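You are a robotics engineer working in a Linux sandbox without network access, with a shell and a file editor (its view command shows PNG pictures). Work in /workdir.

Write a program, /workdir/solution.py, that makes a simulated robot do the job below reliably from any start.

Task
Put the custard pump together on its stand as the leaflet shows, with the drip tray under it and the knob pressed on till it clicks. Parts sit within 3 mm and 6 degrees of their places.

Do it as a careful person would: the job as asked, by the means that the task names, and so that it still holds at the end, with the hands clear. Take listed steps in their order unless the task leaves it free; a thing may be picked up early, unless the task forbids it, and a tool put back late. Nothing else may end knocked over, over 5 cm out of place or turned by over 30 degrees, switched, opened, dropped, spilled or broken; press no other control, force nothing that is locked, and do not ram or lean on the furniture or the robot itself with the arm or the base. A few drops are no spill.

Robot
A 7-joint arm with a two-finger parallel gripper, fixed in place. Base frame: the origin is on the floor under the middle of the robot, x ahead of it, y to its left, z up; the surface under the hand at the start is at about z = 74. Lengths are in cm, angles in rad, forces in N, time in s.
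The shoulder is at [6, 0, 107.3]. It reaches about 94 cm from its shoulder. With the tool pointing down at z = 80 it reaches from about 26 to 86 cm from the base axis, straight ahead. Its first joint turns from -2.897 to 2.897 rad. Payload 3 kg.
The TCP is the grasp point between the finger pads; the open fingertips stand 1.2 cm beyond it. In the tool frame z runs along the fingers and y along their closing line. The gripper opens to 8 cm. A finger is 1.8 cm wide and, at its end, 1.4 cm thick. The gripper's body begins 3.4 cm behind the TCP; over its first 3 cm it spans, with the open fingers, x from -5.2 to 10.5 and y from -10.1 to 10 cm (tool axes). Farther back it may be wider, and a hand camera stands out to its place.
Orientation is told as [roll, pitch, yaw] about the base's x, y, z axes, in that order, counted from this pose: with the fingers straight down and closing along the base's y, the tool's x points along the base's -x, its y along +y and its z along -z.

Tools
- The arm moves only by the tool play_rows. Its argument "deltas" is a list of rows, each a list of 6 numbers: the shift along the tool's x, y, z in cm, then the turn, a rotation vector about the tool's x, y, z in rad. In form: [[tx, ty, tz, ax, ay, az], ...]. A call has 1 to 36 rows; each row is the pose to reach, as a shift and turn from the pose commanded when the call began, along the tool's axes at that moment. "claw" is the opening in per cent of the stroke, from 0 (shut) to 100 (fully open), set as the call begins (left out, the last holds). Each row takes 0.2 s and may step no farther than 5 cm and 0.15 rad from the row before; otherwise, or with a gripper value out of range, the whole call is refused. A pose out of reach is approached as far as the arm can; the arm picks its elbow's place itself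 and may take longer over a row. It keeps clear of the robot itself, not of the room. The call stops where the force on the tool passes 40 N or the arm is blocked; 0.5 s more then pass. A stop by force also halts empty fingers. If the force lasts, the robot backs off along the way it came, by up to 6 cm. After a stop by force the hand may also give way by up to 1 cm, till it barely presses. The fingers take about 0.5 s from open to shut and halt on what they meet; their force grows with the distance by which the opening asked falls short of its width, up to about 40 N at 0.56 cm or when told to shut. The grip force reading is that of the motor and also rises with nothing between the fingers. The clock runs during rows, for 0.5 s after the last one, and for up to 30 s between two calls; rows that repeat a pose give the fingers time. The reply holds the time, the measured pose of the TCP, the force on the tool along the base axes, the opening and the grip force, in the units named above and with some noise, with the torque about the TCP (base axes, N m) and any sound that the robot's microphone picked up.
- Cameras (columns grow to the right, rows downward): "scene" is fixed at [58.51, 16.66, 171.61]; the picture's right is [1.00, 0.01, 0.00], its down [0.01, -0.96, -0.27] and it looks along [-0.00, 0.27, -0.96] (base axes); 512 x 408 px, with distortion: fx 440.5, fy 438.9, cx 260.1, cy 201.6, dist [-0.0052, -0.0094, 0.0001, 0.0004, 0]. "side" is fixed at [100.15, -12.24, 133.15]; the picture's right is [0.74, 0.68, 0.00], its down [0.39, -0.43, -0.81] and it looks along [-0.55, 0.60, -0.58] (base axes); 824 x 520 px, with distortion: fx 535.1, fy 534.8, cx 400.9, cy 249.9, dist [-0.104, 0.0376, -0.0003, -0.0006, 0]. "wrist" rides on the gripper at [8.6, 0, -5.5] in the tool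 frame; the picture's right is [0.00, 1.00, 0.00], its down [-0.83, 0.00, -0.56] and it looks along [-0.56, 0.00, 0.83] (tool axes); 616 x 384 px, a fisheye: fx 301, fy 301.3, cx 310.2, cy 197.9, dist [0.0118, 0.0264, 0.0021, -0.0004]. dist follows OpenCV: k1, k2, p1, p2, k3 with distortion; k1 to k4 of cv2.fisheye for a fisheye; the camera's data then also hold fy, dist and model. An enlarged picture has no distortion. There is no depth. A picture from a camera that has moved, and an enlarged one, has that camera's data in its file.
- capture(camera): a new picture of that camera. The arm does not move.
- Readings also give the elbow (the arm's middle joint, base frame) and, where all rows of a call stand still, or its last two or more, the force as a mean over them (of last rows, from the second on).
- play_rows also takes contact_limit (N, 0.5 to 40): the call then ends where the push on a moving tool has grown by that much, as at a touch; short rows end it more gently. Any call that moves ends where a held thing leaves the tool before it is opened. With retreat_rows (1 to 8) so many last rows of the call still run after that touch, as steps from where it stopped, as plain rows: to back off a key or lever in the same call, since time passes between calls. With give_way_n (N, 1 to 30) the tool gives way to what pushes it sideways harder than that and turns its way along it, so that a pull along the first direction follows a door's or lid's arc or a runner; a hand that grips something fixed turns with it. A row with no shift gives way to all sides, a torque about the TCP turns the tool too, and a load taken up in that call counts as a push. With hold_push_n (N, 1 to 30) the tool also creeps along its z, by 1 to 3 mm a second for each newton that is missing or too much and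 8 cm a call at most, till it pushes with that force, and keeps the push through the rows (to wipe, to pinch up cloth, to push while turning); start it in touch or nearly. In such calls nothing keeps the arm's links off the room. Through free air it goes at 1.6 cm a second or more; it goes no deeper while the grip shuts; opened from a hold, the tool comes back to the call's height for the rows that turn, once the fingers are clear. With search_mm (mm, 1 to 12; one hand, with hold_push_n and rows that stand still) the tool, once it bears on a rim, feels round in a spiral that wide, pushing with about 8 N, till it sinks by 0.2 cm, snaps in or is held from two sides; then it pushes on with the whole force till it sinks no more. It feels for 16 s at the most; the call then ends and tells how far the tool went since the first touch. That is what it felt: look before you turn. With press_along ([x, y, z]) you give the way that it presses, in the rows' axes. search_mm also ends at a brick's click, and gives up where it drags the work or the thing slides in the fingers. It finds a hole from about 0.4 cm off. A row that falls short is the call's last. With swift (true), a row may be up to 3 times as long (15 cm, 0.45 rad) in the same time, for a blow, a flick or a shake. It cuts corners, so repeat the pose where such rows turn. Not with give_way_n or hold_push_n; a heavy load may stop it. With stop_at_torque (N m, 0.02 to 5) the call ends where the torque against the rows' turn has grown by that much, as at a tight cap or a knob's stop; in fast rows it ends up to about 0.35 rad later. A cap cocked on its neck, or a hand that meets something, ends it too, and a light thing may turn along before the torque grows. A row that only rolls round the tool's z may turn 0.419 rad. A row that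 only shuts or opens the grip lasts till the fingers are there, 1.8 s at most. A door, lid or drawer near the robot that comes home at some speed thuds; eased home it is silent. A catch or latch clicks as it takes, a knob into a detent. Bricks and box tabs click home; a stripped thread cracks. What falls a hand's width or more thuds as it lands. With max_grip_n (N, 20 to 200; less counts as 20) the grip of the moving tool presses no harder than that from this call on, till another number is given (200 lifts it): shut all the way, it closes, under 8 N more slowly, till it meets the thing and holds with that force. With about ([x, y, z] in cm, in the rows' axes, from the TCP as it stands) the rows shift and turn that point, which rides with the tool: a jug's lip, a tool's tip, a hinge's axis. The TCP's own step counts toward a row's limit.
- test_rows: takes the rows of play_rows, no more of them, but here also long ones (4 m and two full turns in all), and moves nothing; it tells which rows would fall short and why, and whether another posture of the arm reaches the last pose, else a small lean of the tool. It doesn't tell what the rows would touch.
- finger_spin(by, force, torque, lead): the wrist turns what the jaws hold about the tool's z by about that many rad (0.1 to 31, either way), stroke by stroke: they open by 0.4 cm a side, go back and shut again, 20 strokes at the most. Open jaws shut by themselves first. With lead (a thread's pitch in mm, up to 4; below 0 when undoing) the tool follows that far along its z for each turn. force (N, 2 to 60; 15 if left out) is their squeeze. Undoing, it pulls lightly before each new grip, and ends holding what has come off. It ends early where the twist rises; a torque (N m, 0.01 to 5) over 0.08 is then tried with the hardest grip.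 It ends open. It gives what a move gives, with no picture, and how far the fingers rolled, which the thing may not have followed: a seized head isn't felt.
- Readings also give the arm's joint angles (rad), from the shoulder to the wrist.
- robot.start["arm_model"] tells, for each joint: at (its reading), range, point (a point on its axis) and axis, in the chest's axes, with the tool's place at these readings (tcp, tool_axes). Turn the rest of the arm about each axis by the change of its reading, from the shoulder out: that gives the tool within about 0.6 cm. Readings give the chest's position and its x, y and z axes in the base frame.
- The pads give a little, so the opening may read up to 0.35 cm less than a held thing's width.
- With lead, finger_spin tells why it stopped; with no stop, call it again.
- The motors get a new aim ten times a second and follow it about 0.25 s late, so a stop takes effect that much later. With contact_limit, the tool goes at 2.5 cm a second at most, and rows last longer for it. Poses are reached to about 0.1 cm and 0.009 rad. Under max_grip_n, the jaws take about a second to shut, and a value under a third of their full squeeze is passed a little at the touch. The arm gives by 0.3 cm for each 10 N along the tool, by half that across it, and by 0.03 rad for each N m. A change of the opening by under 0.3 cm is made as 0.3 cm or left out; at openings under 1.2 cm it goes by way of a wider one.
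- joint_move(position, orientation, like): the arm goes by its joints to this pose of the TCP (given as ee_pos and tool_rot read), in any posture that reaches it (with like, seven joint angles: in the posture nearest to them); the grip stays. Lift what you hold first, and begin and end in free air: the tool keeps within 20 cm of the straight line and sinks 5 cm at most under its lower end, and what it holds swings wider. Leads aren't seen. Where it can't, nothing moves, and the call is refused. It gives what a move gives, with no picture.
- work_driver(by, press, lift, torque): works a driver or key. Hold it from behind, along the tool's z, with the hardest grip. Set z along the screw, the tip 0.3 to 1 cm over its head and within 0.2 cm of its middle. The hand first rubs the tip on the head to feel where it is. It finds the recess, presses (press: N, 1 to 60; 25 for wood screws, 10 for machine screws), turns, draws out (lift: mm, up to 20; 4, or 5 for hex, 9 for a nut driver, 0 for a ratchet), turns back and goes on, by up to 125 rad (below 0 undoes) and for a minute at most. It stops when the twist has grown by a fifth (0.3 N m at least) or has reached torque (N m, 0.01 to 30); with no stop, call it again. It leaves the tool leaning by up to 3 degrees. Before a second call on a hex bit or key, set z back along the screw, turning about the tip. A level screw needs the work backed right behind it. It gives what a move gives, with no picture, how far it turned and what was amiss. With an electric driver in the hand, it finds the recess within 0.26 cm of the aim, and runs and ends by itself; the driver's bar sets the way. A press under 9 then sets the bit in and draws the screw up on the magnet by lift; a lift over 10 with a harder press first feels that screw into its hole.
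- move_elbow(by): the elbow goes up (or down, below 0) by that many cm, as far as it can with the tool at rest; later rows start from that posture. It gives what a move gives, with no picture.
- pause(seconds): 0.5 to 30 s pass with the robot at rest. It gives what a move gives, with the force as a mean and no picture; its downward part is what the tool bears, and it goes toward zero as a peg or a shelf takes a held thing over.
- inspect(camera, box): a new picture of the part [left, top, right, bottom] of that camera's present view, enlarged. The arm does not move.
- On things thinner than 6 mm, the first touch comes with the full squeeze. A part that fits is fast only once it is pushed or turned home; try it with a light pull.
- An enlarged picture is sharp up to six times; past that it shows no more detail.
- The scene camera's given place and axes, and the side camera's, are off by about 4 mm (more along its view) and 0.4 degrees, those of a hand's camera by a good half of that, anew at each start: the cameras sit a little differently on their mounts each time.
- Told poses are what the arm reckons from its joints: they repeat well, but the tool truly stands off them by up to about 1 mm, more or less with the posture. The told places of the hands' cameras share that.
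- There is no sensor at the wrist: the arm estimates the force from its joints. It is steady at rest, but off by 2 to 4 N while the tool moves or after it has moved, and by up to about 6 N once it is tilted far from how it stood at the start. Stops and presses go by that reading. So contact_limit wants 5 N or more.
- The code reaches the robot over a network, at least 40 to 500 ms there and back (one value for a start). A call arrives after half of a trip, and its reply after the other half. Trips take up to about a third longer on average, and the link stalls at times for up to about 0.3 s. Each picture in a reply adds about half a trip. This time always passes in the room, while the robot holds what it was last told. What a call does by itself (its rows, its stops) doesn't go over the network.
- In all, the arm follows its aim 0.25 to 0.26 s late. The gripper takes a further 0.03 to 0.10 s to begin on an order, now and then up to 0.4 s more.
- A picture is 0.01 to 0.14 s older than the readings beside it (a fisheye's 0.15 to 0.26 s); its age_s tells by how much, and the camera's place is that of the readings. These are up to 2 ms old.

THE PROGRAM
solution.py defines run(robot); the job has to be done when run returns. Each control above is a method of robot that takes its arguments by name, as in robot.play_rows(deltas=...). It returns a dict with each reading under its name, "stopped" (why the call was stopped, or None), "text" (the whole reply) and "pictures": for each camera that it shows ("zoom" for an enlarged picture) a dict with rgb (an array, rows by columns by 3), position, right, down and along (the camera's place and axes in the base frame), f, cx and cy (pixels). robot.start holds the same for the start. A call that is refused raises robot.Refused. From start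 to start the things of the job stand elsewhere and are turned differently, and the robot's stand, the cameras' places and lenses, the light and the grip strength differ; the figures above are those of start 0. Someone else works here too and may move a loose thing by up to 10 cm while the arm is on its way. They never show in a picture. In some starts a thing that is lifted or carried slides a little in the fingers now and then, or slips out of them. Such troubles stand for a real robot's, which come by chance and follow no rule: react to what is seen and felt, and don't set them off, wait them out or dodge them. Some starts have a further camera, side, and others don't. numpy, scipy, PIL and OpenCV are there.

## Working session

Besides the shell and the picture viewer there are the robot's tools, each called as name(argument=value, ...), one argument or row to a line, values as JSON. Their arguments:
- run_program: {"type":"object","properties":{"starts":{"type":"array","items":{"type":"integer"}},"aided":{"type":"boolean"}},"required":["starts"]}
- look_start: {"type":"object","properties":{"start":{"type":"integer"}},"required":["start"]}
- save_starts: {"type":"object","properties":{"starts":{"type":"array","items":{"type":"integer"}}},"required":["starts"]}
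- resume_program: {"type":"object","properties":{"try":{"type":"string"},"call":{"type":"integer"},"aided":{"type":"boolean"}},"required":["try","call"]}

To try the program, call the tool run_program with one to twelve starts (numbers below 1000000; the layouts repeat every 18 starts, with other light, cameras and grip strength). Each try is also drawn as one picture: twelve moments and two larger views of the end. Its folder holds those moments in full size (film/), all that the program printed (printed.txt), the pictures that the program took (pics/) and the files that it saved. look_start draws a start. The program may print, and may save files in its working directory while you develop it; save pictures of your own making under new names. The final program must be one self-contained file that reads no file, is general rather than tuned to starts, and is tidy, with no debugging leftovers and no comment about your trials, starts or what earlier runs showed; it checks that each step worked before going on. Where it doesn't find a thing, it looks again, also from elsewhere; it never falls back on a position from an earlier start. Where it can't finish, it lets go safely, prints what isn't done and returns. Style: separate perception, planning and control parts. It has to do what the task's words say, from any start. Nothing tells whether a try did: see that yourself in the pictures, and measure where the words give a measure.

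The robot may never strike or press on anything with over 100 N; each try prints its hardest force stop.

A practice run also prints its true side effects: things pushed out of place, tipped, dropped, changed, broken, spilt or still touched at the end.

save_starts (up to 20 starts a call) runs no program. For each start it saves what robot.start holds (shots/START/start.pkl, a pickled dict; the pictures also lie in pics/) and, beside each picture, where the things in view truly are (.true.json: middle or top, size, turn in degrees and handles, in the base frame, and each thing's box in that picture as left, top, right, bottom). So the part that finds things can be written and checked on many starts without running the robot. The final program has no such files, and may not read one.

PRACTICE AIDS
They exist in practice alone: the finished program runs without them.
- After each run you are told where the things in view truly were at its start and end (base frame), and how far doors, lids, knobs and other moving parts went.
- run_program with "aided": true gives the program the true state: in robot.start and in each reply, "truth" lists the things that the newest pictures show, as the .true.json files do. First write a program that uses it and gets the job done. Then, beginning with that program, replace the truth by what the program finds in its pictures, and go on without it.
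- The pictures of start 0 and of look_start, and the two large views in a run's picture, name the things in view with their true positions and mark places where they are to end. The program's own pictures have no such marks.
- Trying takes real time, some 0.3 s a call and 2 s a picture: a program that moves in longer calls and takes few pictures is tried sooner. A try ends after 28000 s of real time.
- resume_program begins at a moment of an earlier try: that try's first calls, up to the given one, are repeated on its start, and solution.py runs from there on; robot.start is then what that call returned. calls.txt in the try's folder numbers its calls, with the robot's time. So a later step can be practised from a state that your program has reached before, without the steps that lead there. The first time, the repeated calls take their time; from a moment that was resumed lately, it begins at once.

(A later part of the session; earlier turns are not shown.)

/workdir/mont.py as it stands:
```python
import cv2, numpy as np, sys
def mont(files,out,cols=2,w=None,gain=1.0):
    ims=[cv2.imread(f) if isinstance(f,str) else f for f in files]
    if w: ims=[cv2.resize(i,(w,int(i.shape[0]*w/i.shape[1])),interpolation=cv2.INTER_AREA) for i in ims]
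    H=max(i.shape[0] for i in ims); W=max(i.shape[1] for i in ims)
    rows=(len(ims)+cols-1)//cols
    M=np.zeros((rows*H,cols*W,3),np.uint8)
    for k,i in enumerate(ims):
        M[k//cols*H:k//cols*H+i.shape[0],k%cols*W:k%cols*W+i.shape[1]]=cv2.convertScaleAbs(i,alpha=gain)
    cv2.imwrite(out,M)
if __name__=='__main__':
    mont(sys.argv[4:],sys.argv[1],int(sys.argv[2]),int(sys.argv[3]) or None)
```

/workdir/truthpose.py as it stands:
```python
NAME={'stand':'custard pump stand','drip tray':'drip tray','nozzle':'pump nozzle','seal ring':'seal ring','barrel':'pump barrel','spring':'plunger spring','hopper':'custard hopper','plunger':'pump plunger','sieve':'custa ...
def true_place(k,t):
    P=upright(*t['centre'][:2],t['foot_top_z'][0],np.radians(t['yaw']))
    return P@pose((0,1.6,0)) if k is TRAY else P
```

run_program(
  starts=[1],
  aided=true,
)

```text
start 1: the program ran to its end; ended at 191 s after 128 calls; force stops 0; side effects: cp hopper is still touched; picture: runs/010_start1/film.png
truly, at the start (base frame, cm): custard pump stand middle [58.8, 44.6, 77.8], turned -45.0 degrees; drip tray middle [48.2, 29.8, 74.9], turned -65.0 degrees; pump nozzle middle [49.0, 50.4, 76.4], turned -123.0 degrees; seal ring middle [62.2, 25.5, 74.4], turned -151.0 degrees; pump barrel middle [83.4, 30.3, 76.6], turned 99.0 degrees; plunger spring middle [62.5, 16.6, 75.3], turned 162.0 degrees; custard hopper middle [43.6, 59.8, 77.6], turned -59.0 degrees; pump plunger middle [70.6, 31.3, 80.1], turned -40.0 degrees; custard sieve middle [27.2, 54.1, 75.0], turned -74.0 degrees; hopper lid middle [37.4, 40.5, 75.3], turned -93.0 degrees; plunger knob middle [68.5, 21.3, 75.3], turned -179.0 degrees; tartlet middle [73.8, 5.2, 75.5], turned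 135.0 degrees; tartlet middle [79.8, 11.2, 75.5], turned -175.0 degrees
truly, at the end (base frame, cm): custard pump stand middle [58.8, 44.6, 77.8], turned -45.0 degrees; drip tray middle [56.3, 42.3, 76.9], turned -43.0 degrees; pump nozzle middle [57.4, 43.1, 81.4], turned -179.0 degrees; seal ring middle [57.4, 43.1, 82.0], turned -124.0 degrees; pump barrel middle [57.4, 43.1, 85.0], turned 120.0 degrees; plunger spring middle [57.5, 43.1, 85.1], turned -164.0 degrees; custard hopper middle [57.6, 43.2, 91.2], turned -80.0 degrees; pump plunger middle [70.6, 31.3, 80.1], turned -40.0 degrees; custard sieve middle [27.2, 54.1, 75.0], turned -74.0 degrees; hopper lid middle [37.4, 40.5, 75.3], turned -93.0 degrees; plunger knob middle [68.5, 21.3, 75.3], turned -179.0 degrees; custard pump leaflet middle [73.5, 59.9, 87.3], turned -44.0 degrees; pump parts holder middle [68.4, 33.1, 75.1], turned -40.0 degrees
)
                ~^^^^^^^^^^^^^^^
  File "solution.py", line 1500, in fit
    raise Trouble(f"the {kind.name} met something on its way in")
<run_path>.Trouble: the hopper met something on its way in
```

```bash
cd /workdir; sed -n '27,45p' runs/010_start1/log.txt | cut -c1-200; echo ...; awk '/FIT seal/{f=1} f' runs/010_start1/log.txt | cut -c1-200 | head -105; python3 mont.py pics/a.png 5 380 $(ls runs/010_start1/fit_*.jpg | tail -n +2 | grep -v nozzle)
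```

```text
  #22 play_[5]  t37 [44.24, 27.77, 80.18] F[-0.6, 1.5, 0.5] w3.20/0 q3=-0.07 
  #23 play_[12] {'contact_limit': 7} t40 [44.23, 27.75, 75.61] F[-1.9, 1.9, 1.1] w3.20/0 q3=-0.09 
  #24 play_[1] {'claw': 0.0} t41 [44.23, 27.75, 75.61] F[-1.9, 2.0, 1.0] w1.35/28 q3=-0.09 
  #25 inspect wrist
   standing drip tray 0.28 moved [-0.04 -0.1  -0.01] err [-0.06 -0.22 -0.07] tilt 0.0/0 yaw 0.6
  #26 play_[6]  t44 [44.23, 27.74, 79.12] F[-1.2, 2.1, -1.0] w1.35/28 q3=-0.08 
  #27 play_[10]  t46 [48.1, 33.89, 90.28] F[-1.3, 0.9, -0.9] w1.35/28 q3=0.11 
MEASURE_BASE drip tray (after #27)
  #28 inspect wrist
   standing stand 0.31 moved [-0.1   0.07 -0.01] err [-0.07  0.04 -0.01] tilt 0.0/0 yaw 0.9
  #29 inspect wrist
   held drip tray 0.29/0.28 slid [0.02 0.03 0.  ] turn [ 0.04  0.05 -0.  ] err [-0.05 -0.17 -0.08] tilt 0.4/1 yaw -0.1
  #30 play_[6]  t49 [48.18, 33.78, 81.28] F[-1.1, -0.1, -0.3] w1.35/28 q3=0.08 
  #31 play_[6]  t51 [48.29, 33.83, 77.44] F[-1.4, 1.8, 3.0] w1.35/28 q3=0.07 
  #32 play_[22] {'contact_limit': 7} t56 [53.27, 38.97, 77.48] F[-1.7, 0.1, 4.4] w1.35/28 q3=0.07 
  #33 play_[2] {'contact_limit': 7} t57 [53.28, 38.97, 77.46] F[-1.6, 0.8, 7.1] w1.35/28 q3=0.07 
  #34 play_[1] {'claw': 40.0} t58 [53.28, 38.96, 77.45] F[-1.2, 0.8, 0.7] w3.23/0 q3=0.07 
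  #35 play_[8]  t60 [53.18, 38.93, 84.13] F[-2.4, 1.6, 0.1] w3.23/0 q3=0.08 
  #36 inspect wrist
...
FIT seal ring (after #54)
PICK seal ring (after #54)
  #55 play_[1] {'claw': 65.0} t89 [57.37, 42.98, 90.45] F[-1.5, 1.7, 0.3] w5.25/0 q3=-0.19 
  #56 joint[0]  t90 [62.53, 25.72, 90.34] F[-1.6, 0.1, 0.5] w5.25/0 q3=0.01 
  #57 play_[6]  t92 [62.5, 25.72, 82.37] F[-1.8, 0.5, -0.1] w5.25/0 q3=0.01 
  #58 inspect wrist
   standing seal ring 0.42 moved [-0.39 -0.33 -0.05] err [-0.07 -0.09 -0.05] tilt 0.0/0
  #59 play_[5]  t94 [62.07, 25.44, 79.8] F[-1.2, 0.9, -0.5] w5.25/0 q3=0.01 
  #60 play_[12] {'contact_limit': 7} t97 [62.12, 25.46, 75.32] F[-0.9, 1.6, 0.7] w5.25/0 q3=0.01 
  #61 play_[1] {'claw': 43.5} t98 [62.13, 25.45, 75.34] F[-0.7, 1.7, 1.1] w3.50/2 q3=0.01 
  #62 inspect wrist
   standing seal ring 0.32 moved [-0.08  0.04  0.04] err [-0.05 -0.15 -0.  ] tilt 0.0/0
  #63 play_[6]  t100 [62.07, 25.44, 78.8] F[-0.1, 1.0, 1.1] w3.46/1 q3=0.01 
  #64 play_[12]  t103 [57.49, 43.09, 89.13] F[0.2, 1.6, 0.6] w3.46/1 q3=0.16 
MEASURE_BASE seal ring (after #64)
  #65 inspect wrist
   standing nozzle 0.41 moved [0.08 0.03 0.05] err [ 0.09 -0.14  0.01] tilt 0.0/0
  #66 inspect wrist
   held seal ring 0.36/0.32 slid [ 0.04 -0.04  0.  ] turn [-0.12  0.27 -0.02] err [-0.08 -0.21 -0.02] tilt 0.5/0
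  #67 play_[4]  t105 [57.6, 43.16, 89.12] F[-0.3, 1.4, 0.4] w3.46/1 q3=0.16 
  #68 play_[5]  t107 [57.59, 43.18, 85.69] F[-1.6, 0.0, 1.6] w3.46/1 q3=0.15 
  #69 play_[8] {'contact_limit': 7} t109 [57.54, 43.07, 84.29] F[-2.0, 1.0, 1.3] w3.66/6 q3=0.15 
  #70 play_[2] {'contact_limit': 7} t110 [57.53, 43.09, 84.4] F[-2.2, 0.8, 1.4] w3.70/10 q3=0.15 
  #71 play_[1] {'claw': 65.0} t111 [57.53, 43.09, 84.4] F[-2.2, 0.8, 1.4] w5.21/0 q3=0.15 
  #72 play_[8]  t113 [57.58, 43.12, 91.39] F[-1.2, 1.4, 0.8] w5.21/0 q3=0.17 
  #73 inspect wrist
   SEATED seal ring [57.4, 43.1, 82.0] [81.6, 82.4] 0 stand [58.8, 44.6, 77.8]
FIT barrel (after #73)
PICK barrel (after #73)
  #74 play_[1] {'claw': 60.0} t114 [57.58, 43.11, 91.37] F[-1.2, 1.4, 0.9] w4.82/0 q3=0.17 
  #75 joint[0]  t116 [73.74, 36.28, 91.43] F[-0.4, 1.2, 0.6] w4.82/0 q3=0.02 
  #76 joint[0]  t117 [83.07, 29.88, 91.39] F[-1.2, 1.6, 0.9] w4.82/0 q3=-0.01 
  #77 play_[5]  t119 [82.94, 29.9, 85.63] F[-2.4, 0.8, 0.6] w4.82/0 q3=-0.01 
  #78 inspect wrist
   standing barrel 0.35 moved [ 0.11  0.09 -0.04] err [-0.07 -0.22 -0.04] tilt 0.0/0
  #79 play_[5]  t121 [83.07, 30.01, 83.14] F[-1.2, 1.8, 0.7] w4.82/0 q3=-0.01 
  #80 play_[12] {'contact_limit': 7} t124 [83.04, 30.01, 78.66] F[-1.1, 0.2, 0.3] w4.82/0 q3=-0.00 
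  #81 play_[1] {'claw': 0.0} t124 [83.04, 30.0, 78.67] F[-1.1, 0.3, 0.0] w3.37/28 q3=-0.00 
  #82 inspect wrist
   standing barrel 0.39 moved [ 0.11  0.07 -0.04] err [ 0.05 -0.16 -0.08] tilt 0.0/0
  #83 play_[6]  t126 [83.08, 30.04, 82.08] F[-2.4, 2.8, -1.0] w3.37/28 q3=-0.00 
  #84 play_[15]  t130 [57.12, 42.67, 92.51] F[-0.8, 2.2, -2.1] w3.37/28 q3=0.14 
MEASURE_BASE barrel (after #84)
  #85 inspect wrist
   standing nozzle 0.43 moved [ 0.   -0.08 -0.05] err [ 0.09 -0.22 -0.03] tilt 0.0/0
  #86 inspect wrist
   held barrel 0.48/0.39 slid [ 0.02  0.04 -0.01] turn [ 0.32  0.16 -0.11] err [ 0.11 -0.15 -0.04] tilt 0.3/0
  #87 play_[4]  t132 [57.04, 42.61, 92.55] F[-1.3, 1.9, -1.6] w3.37/28 q3=0.14 
  #88 play_[5]  t134 [57.04, 42.65, 89.19] F[-2.0, 1.7, -0.7] w3.37/28 q3=0.13 
  #89 play_[8] {'contact_limit': 7} t136 [57.14, 42.69, 87.85] F[-1.5, 2.0, -1.5] w3.37/27 q3=0.12 
  #90 play_[4] {'contact_limit': 7} t137 [57.19, 42.7, 87.08] F[-1.0, 1.5, -0.6] w3.37/28 q3=0.12 
  #91 play_[1] {'claw': 60.0} t138 [57.19, 42.7, 87.1] F[-0.7, 1.2, 0.9] w4.75/0 q3=0.12 
  #92 play_[8]  t140 [57.17, 42.68, 94.16] F[-1.6, 0.8, 0.3] w4.75/0 q3=0.15 
  #93 inspect wrist
   SEATED barrel [57.4, 43.1, 85.0] [82.4, 87.6] 0 stand [58.8, 44.6, 77.8]
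FIT spring (after #93)
PICK spring (after #93)
  #94 play_[1] {'claw': 46.25} t142 [57.17, 42.68, 94.14] F[-1.6, 0.7, 0.3] w3.66/0 q3=0.15 
  #95 joint[0]  t144 [62.37, 16.56, 94.08] F[-1.7, 2.5, 0.7] w3.66/0 q3=-0.00 
  #96 play_[6]  t146 [62.32, 16.63, 83.75] F[-0.4, 1.3, 0.4] w3.66/0 q3=-0.00 
  #97 inspect wrist
   standing spring 0.22 moved [ 0.18 -0.09  0.  ] err [ 0.02 -0.08  0.  ] tilt 0.0/0
  #98 play_[5]  t148 [62.48, 16.52, 81.24] F[-1.0, 0.7, 0.9] w3.66/0 q3=-0.00 
  #99 play_[12] {'contact_limit': 7} t151 [62.48, 16.48, 76.76] F[-0.2, 1.3, 0.4] w3.66/0 q3=-0.00 
  #100 play_[1] {'claw': 0.0} t152 [62.48, 16.48, 76.77] F[-0.2, 1.3, 0.4] w2.15/28 q3=-0.00 
  #101 inspect wrist
   standing spring 0.20 moved [-0.07  0.01 -0.  ] err [-0.05 -0.07 -0.  ] tilt 0.0/0
  #102 play_[6]  t154 [62.42, 16.48, 80.28] F[-0.2, 1.9, 0.6] w2.15/28 q3=-0.00 
  #103 play_[15]  t157 [57.38, 42.99, 94.27] F[-1.2, 1.1, 0.1] w2.15/28 q3=0.20 
MEASURE_BASE spring (after #103)
  #104 inspect wrist
   standing barrel 0.47 moved [-0.03  0.01 -0.03] err [ 0.06 -0.11 -0.06] tilt 0.0/0
  #105 inspect wrist
   held spring 0.22/0.20 slid [ 0.05 -0.07 -0.06] turn [ 0.02  0.14 -0.  ] err [-0.06 -0.18  0.06] tilt 0.4/0
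  #106 play_[4]  t160 [57.39, 42.97, 94.27] F[-1.1, 1.1, 0.0] w2.15/28 q3=0.20 
  #107 play_[5]  t161 [57.38, 42.99, 90.87] F[-0.2, 0.5, 0.6] w2.15/28 q3=0.19 
  #108 play_[8] {'contact_limit': 7} t163 [57.49, 42.98, 89.54] F[-0.8, 0.1, 0.1] w2.15/28 q3=0.19 
  #109 play_[3] {'contact_limit': 7} t164 [57.52, 42.92, 89.04] F[-1.0, 0.8, 0.8] w2.15/28 q3=0.19 
  #110 play_[1] {'claw': 46.25} t165 [57.52, 42.92, 89.05] F[-1.0, 0.8, 1.0] w3.66/0 q3=0.19 
  #111 play_[8]  t168 [57.49, 42.97, 96.07] F[-0.6, 1.6, -0.6] w3.66/0 q3=0.21 
  #112 inspect wrist
   SEATED spring [57.5, 43.1, 85.1] [83.8, 86.4] 0 stand [58.8, 44.6, 77.8]
FIT hopper (after #112)
PICK hopper (after #112)
  #113 play_[1] {'claw': 30.0} t169 [57.5, 42.97, 96.07] F[-0.6, 1.5, -0.6] w2.38/0 q3=0.21 
  #114 joint[0]  t170 [38.54, 62.24, 96.15] F[-1.1, 1.0, 0.2] w2.38/0 q3=0.02 
  #115 play_[6]  t172 [38.47, 62.24, 87.58] F[-1.6, 0.9, 0.9] w2.38/0 q3=0.02 
  #116 inspect wrist
   standing hopper 0.39 moved [ 0.59 -0.02 -0.04] err [ 0.01 -0.07 -0.04] tilt 0.0/0
  #117 play_[5]  t174 [39.06, 62.16, 85.04] F[-1.4, 1.6, 1.5] w2.38/0 q3=0.02 
  #118 play_[12] {'contact_limit': 7} t177 [39.07, 62.18, 80.51] F[-1.8, 0.0, 1.0] w2.38/0 q3=0.03 
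  #119 play_[1] {'claw': 0.0} t178 [39.1, 62.2, 80.55] F[-0.7, 0.2, 0.7] w0.26/28 q3=0.03 
  #120 inspect wrist
   standing hopper 0.47 moved [-0.12 -0.05 -0.05] err [ 0.09 -0.02 -0.09] tilt 0.0/0
  #121 play_[6]  t180 [39.06, 62.17, 83.96] F[-0.6, -0.3, -1.2] w0.23/28 q3=0.03 
  #122 play_[14]  t184 [56.69, 49.35, 98.18] F[-1.6, 1.1, 0.1] w0.23/28 q3=-0.08 
MEASURE_BASE hopper (after #122)
  #123 inspect wrist
   standing barrel 0.42 moved [ 0.09  0.04 -0.01] err [ 0.15 -0.07 -0.07] tilt 0.0/0
  #124 inspect wrist
   held hopper 0.24/0.47 slid [-0.15  0.05  1.99] turn [-0.49  5.1  -0.02] err [ 0.   -0.31 -0.01] tilt 4.9/3
  #125 play_[5]  t186 [53.74, 46.39, 99.7] F[-1.0, 1.3, -1.5] w0.23/28 q3=-0.08 
  #126 play_[5]  t188 [53.75, 46.4, 96.34] F[-0.1, 0.2, -1.7] w0.23/28 q3=-0.08 
  #127 play_[8] {'contact_limit': 7} t190 [53.76, 46.44, 95.57] F[-0.4, 1.1, 0.7] w0.23/28 q3=-0.07 stopped in row 7: CONTACT
  #128 play_[4] {'contact_limit': 7} t191 [53.87, 46.53, 95.59] F[-1.5, 0.6, 0.4] w0.23/28 q3=-0.07 stopped in row 4: CONTACT
```

View /workdir/pics/a.png

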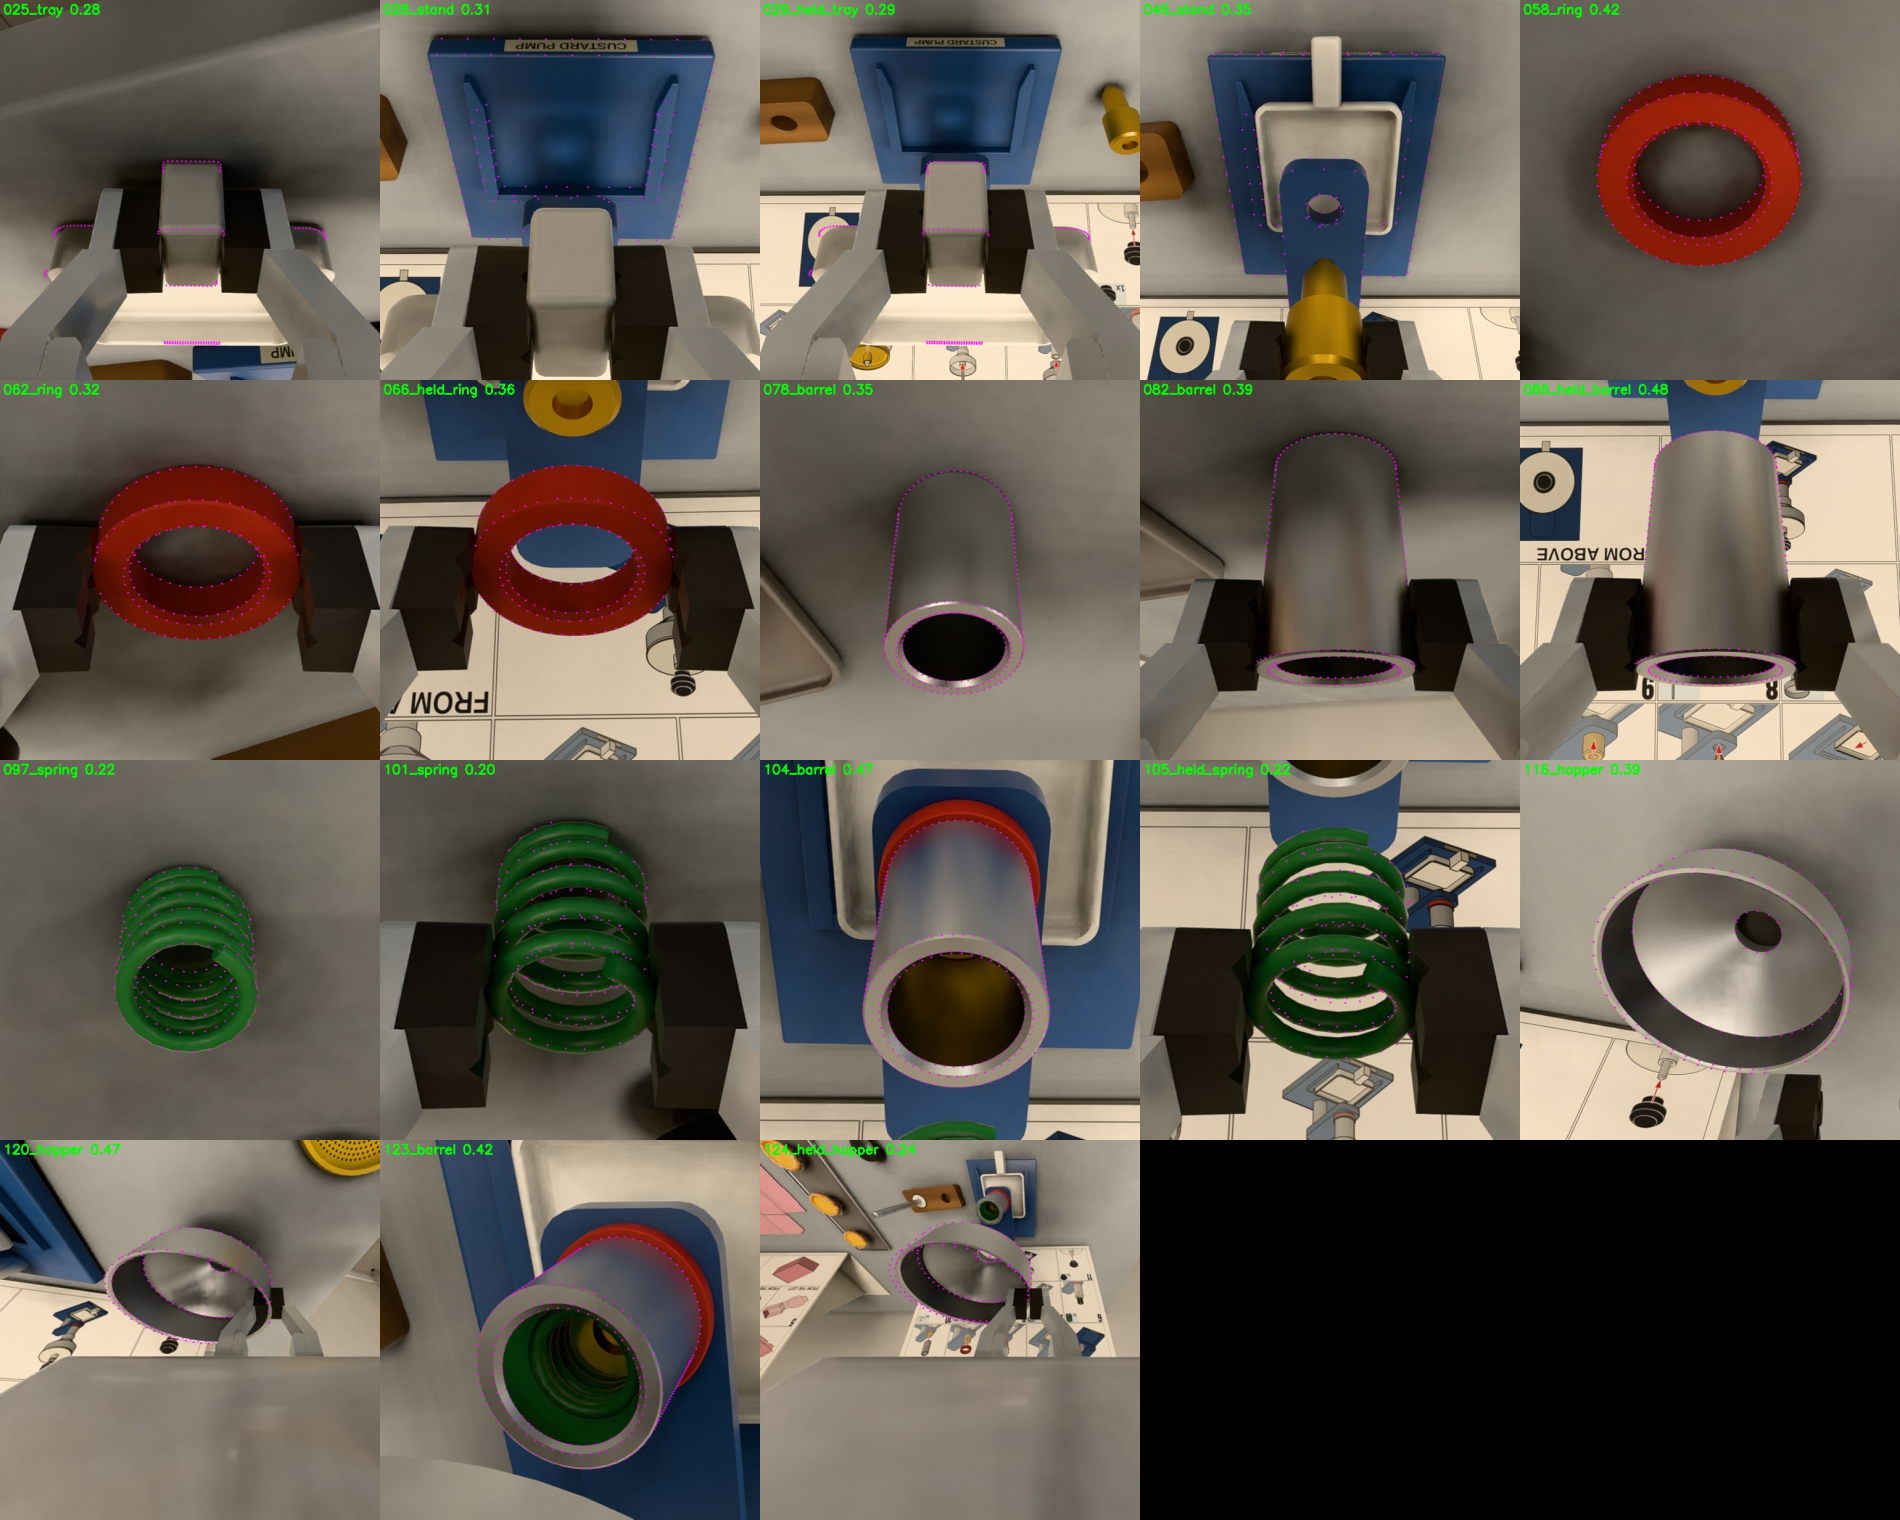

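```bash
cd /workdir && r=runs/010_start1; python3 - <<'EOF'
import cv2,mont,glob
r='runs/010_start1/'
def crop(f,x,y,s): return cv2.resize(cv2.imread(r+f)[y:y+s,x:x+s],(616,616),interpolation=cv2.INTER_CUBIC)
mont.mont([r+'fit_028_stand.jpg',r+'fit_025_tray.jpg',r+'fit_021_tray.jpg',crop('fit_120_hopper.jpg',150,100,340),crop('fit_124_held_hopper.jpg',150,100,340),r+'fit_046_stand.jpg'],'pics/a.png',3)
EOF
sed -n '18,27p' $r/log.txt | cut -c1-200
```

```text
   mount [-0.08  0.03 -0.08] [ 0.13  0.37 -0.67] place [27.33 53.97 73.9 ] wobble 0.050
FIT drip tray (after #16)
PICK drip tray (after #16)
  #17 play_[1] {'claw': 40.0} t28 [27.03, 54.01, 85.03] F[-1.4, 0.2, 1.2] w3.20/0 q3=0.06 
  #18 joint[0]  t31 [37.9, 42.14, 85.06] F[-1.5, -0.6, 1.9] w3.20/0 q3=0.03 
  #19 joint[0]  t34 [44.34, 27.98, 85.03] F[-0.7, 1.1, 0.5] w3.20/0 q3=-0.03 
  #20 play_[4]  t35 [44.35, 27.96, 82.66] F[-1.2, 2.2, 1.9] w3.20/0 q3=-0.06 
  #21 inspect wrist
   standing drip tray 0.44 moved [-0.19 -0.13 -0.06] err [-0.02 -0.12 -0.06] tilt 0.0/0 yaw 0.6
  #22 play_[5]  t37 [44.24, 27.77, 80.18] F[-0.6, 1.5, 0.5] w3.20/0 q3=-0.07 
```

View /workdir/pics/a.png

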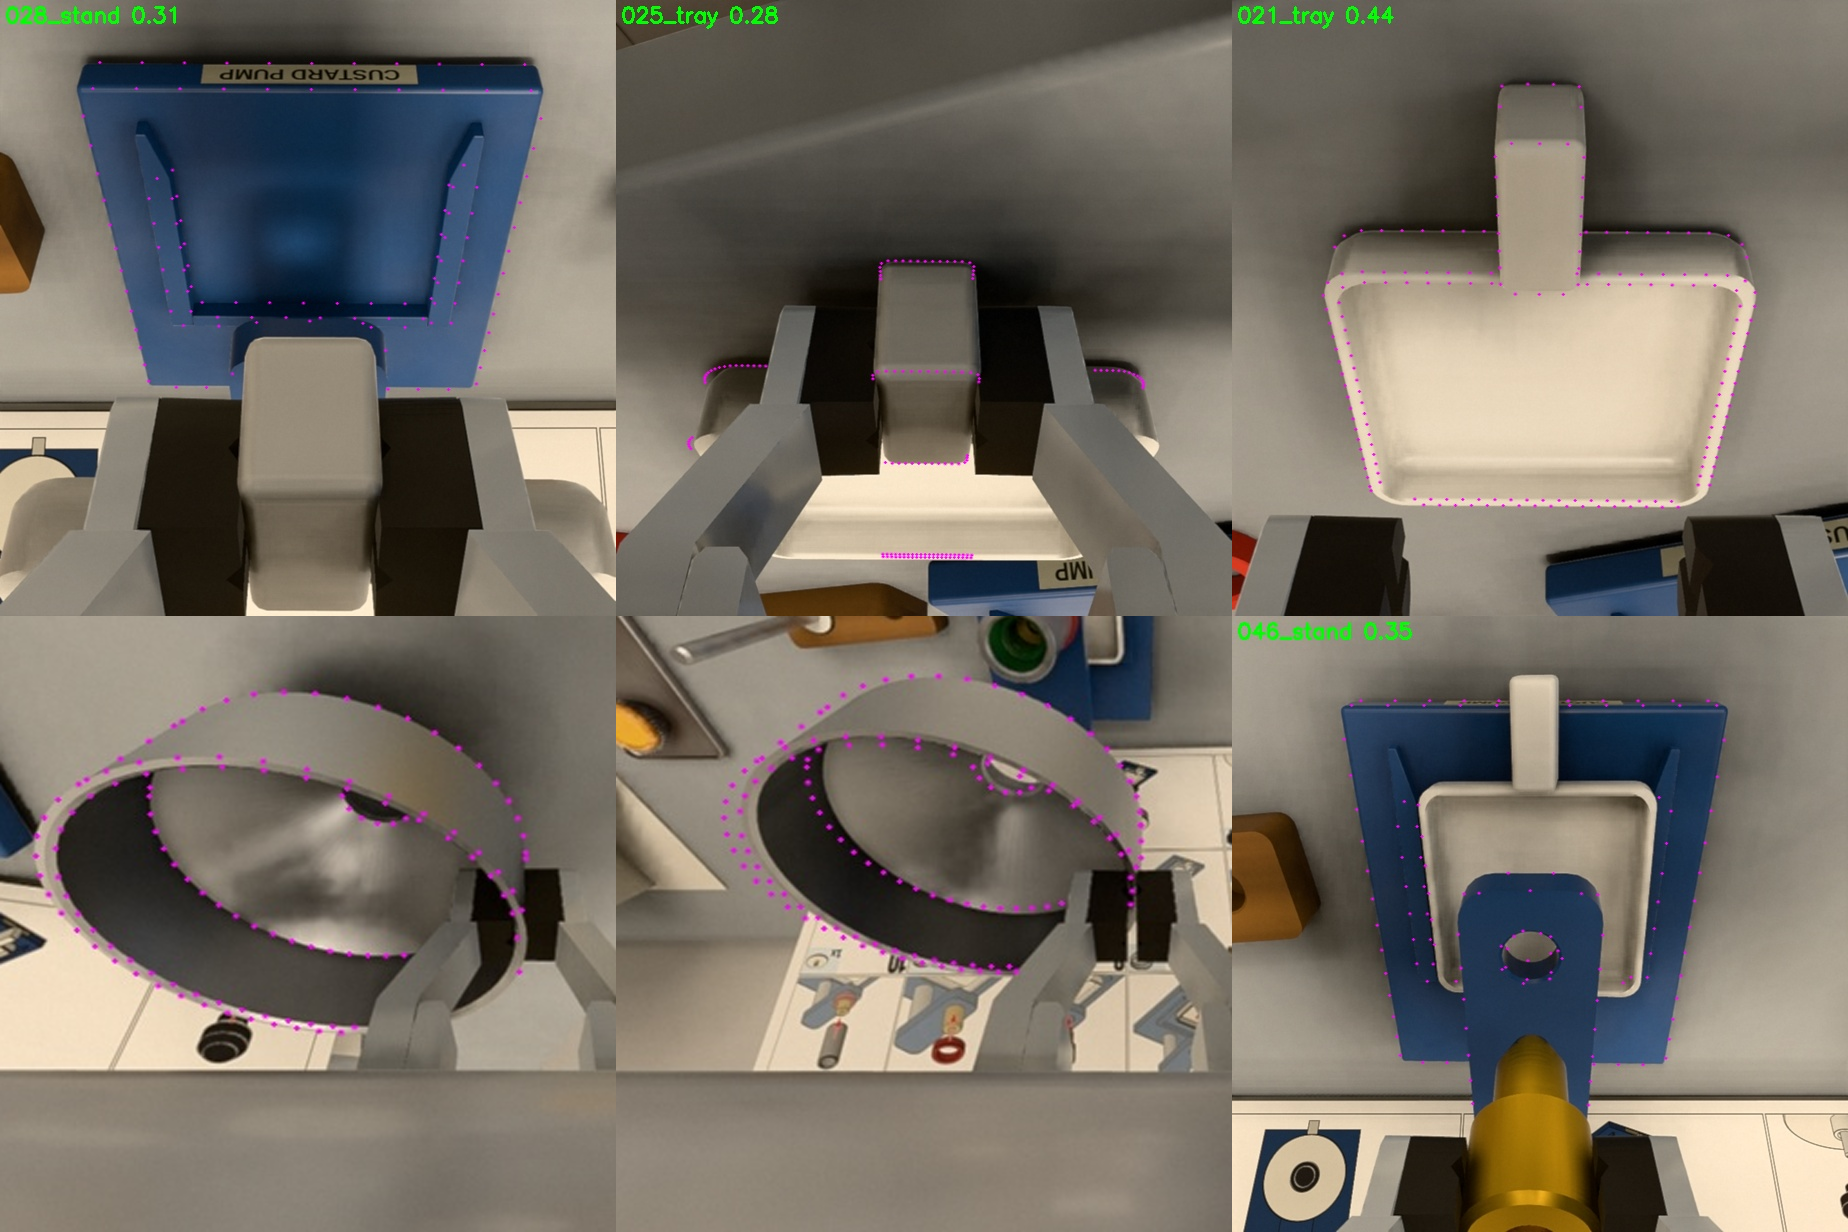

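```bash
cd /workdir && ls && wc -l src/*.py && cat build.sh && cat src/a_head.py src/b_shapes.py
```

```text
build.sh
debug_tail.py
devlib.py
explib.py
leaflets.pkl
measure.py
mont.py
mount0.npy
pics
runs
shots
solution.py
src
start0
test_find.py
test_plan.py
truthlib.py
truthpose.py
   94 src/a_head.py
  206 src/b_shapes.py
  136 src/c_parts.py
  100 src/c_robot.py
  130 src/d_view.py
  101 src/e_fit.py
  102 src/f_find.py
   71 src/g_table.py
   68 src/h_eyes.py
  233 src/k_plan.py
   85 src/m_arm.py
  199 src/p_job.py
 1525 total
#!/bin/bash
cd /workdir
cat src/*.py > solution.py
if [ "$1" != final ]; then cat truthpose.py debug_tail.py >> solution.py; fi
python3 -c "import ast;ast.parse(open('solution.py').read())" && wc -l solution.py
"""Assembles the custard pump on its stand. Lengths are in cm, angles in rad, forces in N."""

import itertools
from dataclasses import dataclass
from functools import cache

import cv2
import numpy as np
from scipy.optimize import least_squares
from scipy.spatial.transform import Rotation

UP = np.array([0.0, 0.0, 1.0])
DOWNWARD = np.diag([-1.0, 1.0, -1.0])


class Trouble(Exception):
    """A step did not work out; the message says what was seen or felt."""


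# ======================================================================================
# Poses (4 x 4 matrices)
# ======================================================================================

def pose(position=(0, 0, 0), rotation=None):
    matrix = np.eye(4)
    matrix[:3, 3] = position
    if rotation is not None:
        matrix[:3, :3] = rotation
    return matrix


def turn(rotation_vector):
    return cv2.Rodrigues(np.array(rotation_vector, float))[0]


def turn_vector(rotation):
    return Rotation.from_matrix(rotation[:3, :3]).as_rotvec()


def upright(x, y, z, yaw=0.0):
    return pose((x, y, z), turn(UP * yaw))


def inverse(matrix):
    return pose(-matrix[:3, :3].T @ matrix[:3, 3], matrix[:3, :3].T)


def carry(matrix, points):
    return np.asarray(points, float) @ matrix[:3, :3].T + matrix[:3, 3]


def shifted(matrix, shift):
    return pose(matrix[:3, 3] + shift, matrix[:3, :3])


def blend(first, last, share):
    spin = turn_vector(first[:3, :3].T @ last[:3, :3])
    return pose(first[:3, 3] + share * (last[:3, 3] - first[:3, 3]),
                first[:3, :3] @ turn(share * spin))


def gap(first, last):
    """Distance and angle between two poses."""
    return (np.linalg.norm(last[:3, 3] - first[:3, 3]),
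            np.linalg.norm(turn_vector(first[:3, :3].T @ last[:3, :3])))


def unit(vectors):
    vectors = np.asarray(vectors, float)
    return vectors / np.maximum(np.linalg.norm(vectors, axis=-1, keepdims=True), 1e-9)


def dot(first, second):
    return np.sum(first * second, axis=-1, keepdims=True)


def wrap(angle):
    return (angle + np.pi) % (2 * np.pi) - np.pi


def heading(vector):
    return np.arctan2(vector[1], vector[0])


def lean(matrix):
    """Angle between a pose's z axis and the vertical."""
    return np.arccos(np.clip(matrix[2, 2], -1, 1))


def turn_onto(source, target):
    """The smallest rotation that takes one direction to another."""
    axis = np.cross(source, target)
    return turn(unit(axis) * np.arctan2(np.linalg.norm(axis), np.dot(source, target)))


# ======================================================================================
# Shapes: each tells how far points are from it and which edges a camera would see
# ======================================================================================

class Turned:
    """A solid of revolution about z, from its outline of (radius, height) corners.

    Corners listed in `smooth` do not show as an edge.
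    """

    CELL = 0.02
    ROOM = 2.0

    def __init__(self, outline, smooth=()):
        self.outline = np.array(outline, float)
        self.radius, self.height = self.outline.max(axis=0)
        self.rims = [corner for index, corner in enumerate(self.outline)
                     if corner[0] > 0 and index not in smooth]
        self.extent = np.array([self.radius + self.ROOM, self.height + 2 * self.ROOM])
        solid = np.zeros(np.int32(self.extent[::-1] / self.CELL) + 2, np.uint8)
        cv2.fillPoly(solid, [np.int32(np.round((self.outline + [0, self.ROOM]) / self.CELL))], 1)
        outside, inside = (cv2.distanceTransform(mask, cv2.DIST_L2, 5) for mask in (1 - solid, solid))
        self.section = (outside - np.maximum(inside - 1, 0)) * self.CELL

    def distance(self, points):
        radius, height = np.hypot(points[..., 0], points[..., 1]), points[..., 2]
        column = np.int32(np.minimum(radius, self.extent[0]) / self.CELL + 0.5)
        row = np.int32(np.clip(height + self.ROOM, 0, self.extent[1]) / self.CELL + 0.5)
        beyond = np.hypot(np.maximum(radius - self.radius, 0),
                          np.maximum(np.abs(height - self.height / 2) - self.height / 2, 0))
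        near = self.section[row, column]
        return np.where(beyond > self.ROOM, np.maximum(beyond, near), near)

    def contains(self, points):
        return self.distance(points) < -0.015

    def edges(self, eye, spacing):
        """Points and directions of the rims, and of the outline as seen from `eye`."""
        points, directions = [], []
        for radius, height in self.rims:
            angle = np.linspace(0, 2 * np.pi, int(2 * np.pi * radius / spacing) + 4, endpoint=False)
            points.append(np.c_[radius * np.cos(angle), radius * np.sin(angle), height + 0 * angle])
            directions.append(np.c_[-np.sin(angle), np.cos(angle), 0 * angle])
        for low, high in zip(self.outline, np.roll(self.outline, -1, axis=0)):
            out, rise = high - low
            if rise < 0.25 or min(low[0], high[0]) == 0:
                continue
            cosine = (low[0] + out / rise * (eye[2] - low[1])) / max(np.hypot(*eye[:2]), 1e-6)
            if abs(cosine) >= 1:
                continue
            count = int(np.hypot(out, rise) / spacing) + 1
            radius, height = (low + (np.arange(count)[:, None] + 0.5) / count * (high - low)).T
            for angle in heading(eye) + np.array([-1, 1]) * np.arccos(cosine):
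                points.append(np.c_[radius * np.cos(angle), radius * np.sin(angle), height])
                directions.append(np.tile(unit([out * np.cos(angle), out * np.sin(angle), rise]),
                                          (count, 1)))
        return np.vstack(points), np.vstack(directions)


@dataclass(eq=False)
class Slab:
    """An upright prism over a rectangle with rounded corners, hollow if `wall` is given."""

    x: tuple
    y: tuple
    z: tuple
    corner: float = 0.0
    wall: float = 0.0

    def _sideways(self, points):
        across = np.abs(points[..., 0] - sum(self.x) / 2) - (self.x[1] - self.x[0]) / 2 + self.corner
        along = np.abs(points[..., 1] - sum(self.y) / 2) - (self.y[1] - self.y[0]) / 2 + self.corner
        return (np.hypot(np.maximum(across, 0), np.maximum(along, 0))
                + np.minimum(np.maximum(across, along), 0) - self.corner)

    def distance(self, points):
        side = self._sideways(points)
        level = np.abs(points[..., 2] - sum(self.z) / 2) - (self.z[1] - self.z[0]) / 2
        return np.hypot(np.maximum(side, 0), np.maximum(level, 0)) + np.minimum(np.maximum(side, level), 0)

    def contains(self, points):
        side = self._sideways(points)
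        solid = (side < -0.03) & (points[..., 2] > self.z[0] + 0.03) & (points[..., 2] < self.z[1] - 0.03)
        return solid & (side > 0.03 - self.wall) if self.wall else solid

    def border(self, spacing, inset=0.0):
        """Points and directions round the rectangle."""
        radius = max(self.corner - inset, 0.0)
        keep = inset + radius
        (left, right), (near, far) = self.x, self.y
        centres = np.array([[right - keep, far - keep], [left + keep, far - keep],
                            [left + keep, near + keep], [right - keep, near + keep]])
        points, angles = [], []
        for index, centre in enumerate(centres):
            count = int(radius * np.pi / 2 / spacing)
            arc = (index + (np.arange(count) + 0.5) / max(count, 1)) * np.pi / 2
            run = centres[(index + 1) % 4] - centre
            count = int(np.linalg.norm(run) / spacing)
            share = (np.arange(count)[:, None] + 0.5) / max(count, 1)
            angles += [arc, np.full(count, (index + 1) * np.pi / 2)]
            points += [np.tile(centre, (len(arc), 1)), centre + share * run]
        angle = np.concatenate(angles)
        return (np.vstack(points) + radius * np.c_[np.cos(angle), np.sin(angle)],
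                np.c_[-np.sin(angle), np.cos(angle), 0 * angle])

    def edges(self, eye, spacing):
        loops = [(0.0, self.z[0]), (0.0, self.z[1])] + ([(self.wall, self.z[1])] if self.wall else [])
        points, directions = [], []
        for inset, height in loops:
            flat, along = self.border(spacing, inset)
            points.append(np.c_[flat, np.full(len(flat), height)])
            directions.append(along)
        return np.vstack(points), np.vstack(directions)


@dataclass(eq=False)
class Pierced:
    """A shape with an upright hole through it; the hole's wall is a shape of its own."""

    shape: Slab
    centre: tuple
    radius: float

    def distance(self, points):
        return np.maximum(self.shape.distance(points), self._within(points))

    def contains(self, points):
        return self.shape.contains(points) & (self._within(points) < 0)

    def edges(self, eye, spacing):
        return self.shape.edges(eye, spacing)

    def _within(self, points):
        return self.radius - np.hypot(points[..., 0] - self.centre[0], points[..., 1] - self.centre[1])


@dataclass(eq=False)
class Coil:
    """A wire wound about z, ending above the x axis."""

    middle: float
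    wire: float
    height: float
    turns: float

    @property
    def radius(self):
        return self.middle + self.wire

    def distance(self, points):
        return np.hypot(np.maximum(np.hypot(points[..., 0], points[..., 1]) - self.radius, 0),
                        np.maximum(np.abs(points[..., 2] - self.height / 2) - self.height / 2, 0))

    def contains(self, points):
        pitch = (self.height - 2 * self.wire) / self.turns
        phase = np.arctan2(points[..., 1], points[..., 0]) / (2 * np.pi)
        below = np.round((self.height - self.wire - points[..., 2]) / pitch + phase) - phase
        rise = points[..., 2] - (self.height - self.wire - below * pitch)
        out = np.hypot(points[..., 0], points[..., 1]) - self.middle
        return (below >= 0) & (below <= self.turns) & (np.hypot(out, rise) < self.wire - 0.025)

    def edges(self, eye, spacing):
        pitch = (self.height - 2 * self.wire) / self.turns
        below = np.arange(0, self.turns, spacing / (2 * np.pi * self.middle))
        cosine, sine = np.cos(-2 * np.pi * below), np.sin(-2 * np.pi * below)
        core = np.c_[self.middle * cosine, self.middle * sine, self.height - self.wire - below * pitch]
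        along = unit(np.c_[-sine, cosine, np.full(len(below), pitch / (2 * np.pi * self.middle))])
        aside = self.wire * unit(np.cross(along, eye - core))
        return np.vstack([core + aside, core - aside]), np.vstack([along, along])


class Built:
    """Several shapes, each at its own pose, that move as one."""

    def __init__(self, *members):
        self.members = [member if isinstance(member, tuple) else (member, np.eye(4)) for member in members]

    def distance(self, points):
        return np.min([shape.distance(carry(inverse(place), points)) for shape, place in self.members], axis=0)

    def contains(self, points):
        return np.any([shape.contains(carry(np.linalg.inv(place), points))
                       for shape, place in self.members], axis=0)

    def edges(self, eye, spacing):
        points, directions = [], []
        for shape, place in self.members:
            at, along = shape.edges(carry(np.linalg.inv(place), eye), spacing)
            points.append(carry(place, at))
            directions.append(along @ place[:3, :3].T)
        return np.vstack(points), np.vstack(directions)



@cache
def skeleton(shape):
    """Points along a shape's edges."""
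    return shape.edges(1e3 * UP, 0.7)[0]


@cache
def bounds(shape):
    """The middle and the half sizes of the box round a shape."""
    low, high = skeleton(shape).min(axis=0), skeleton(shape).max(axis=0)
    return (low + high) / 2, (high - low) / 2 + 0.1
```

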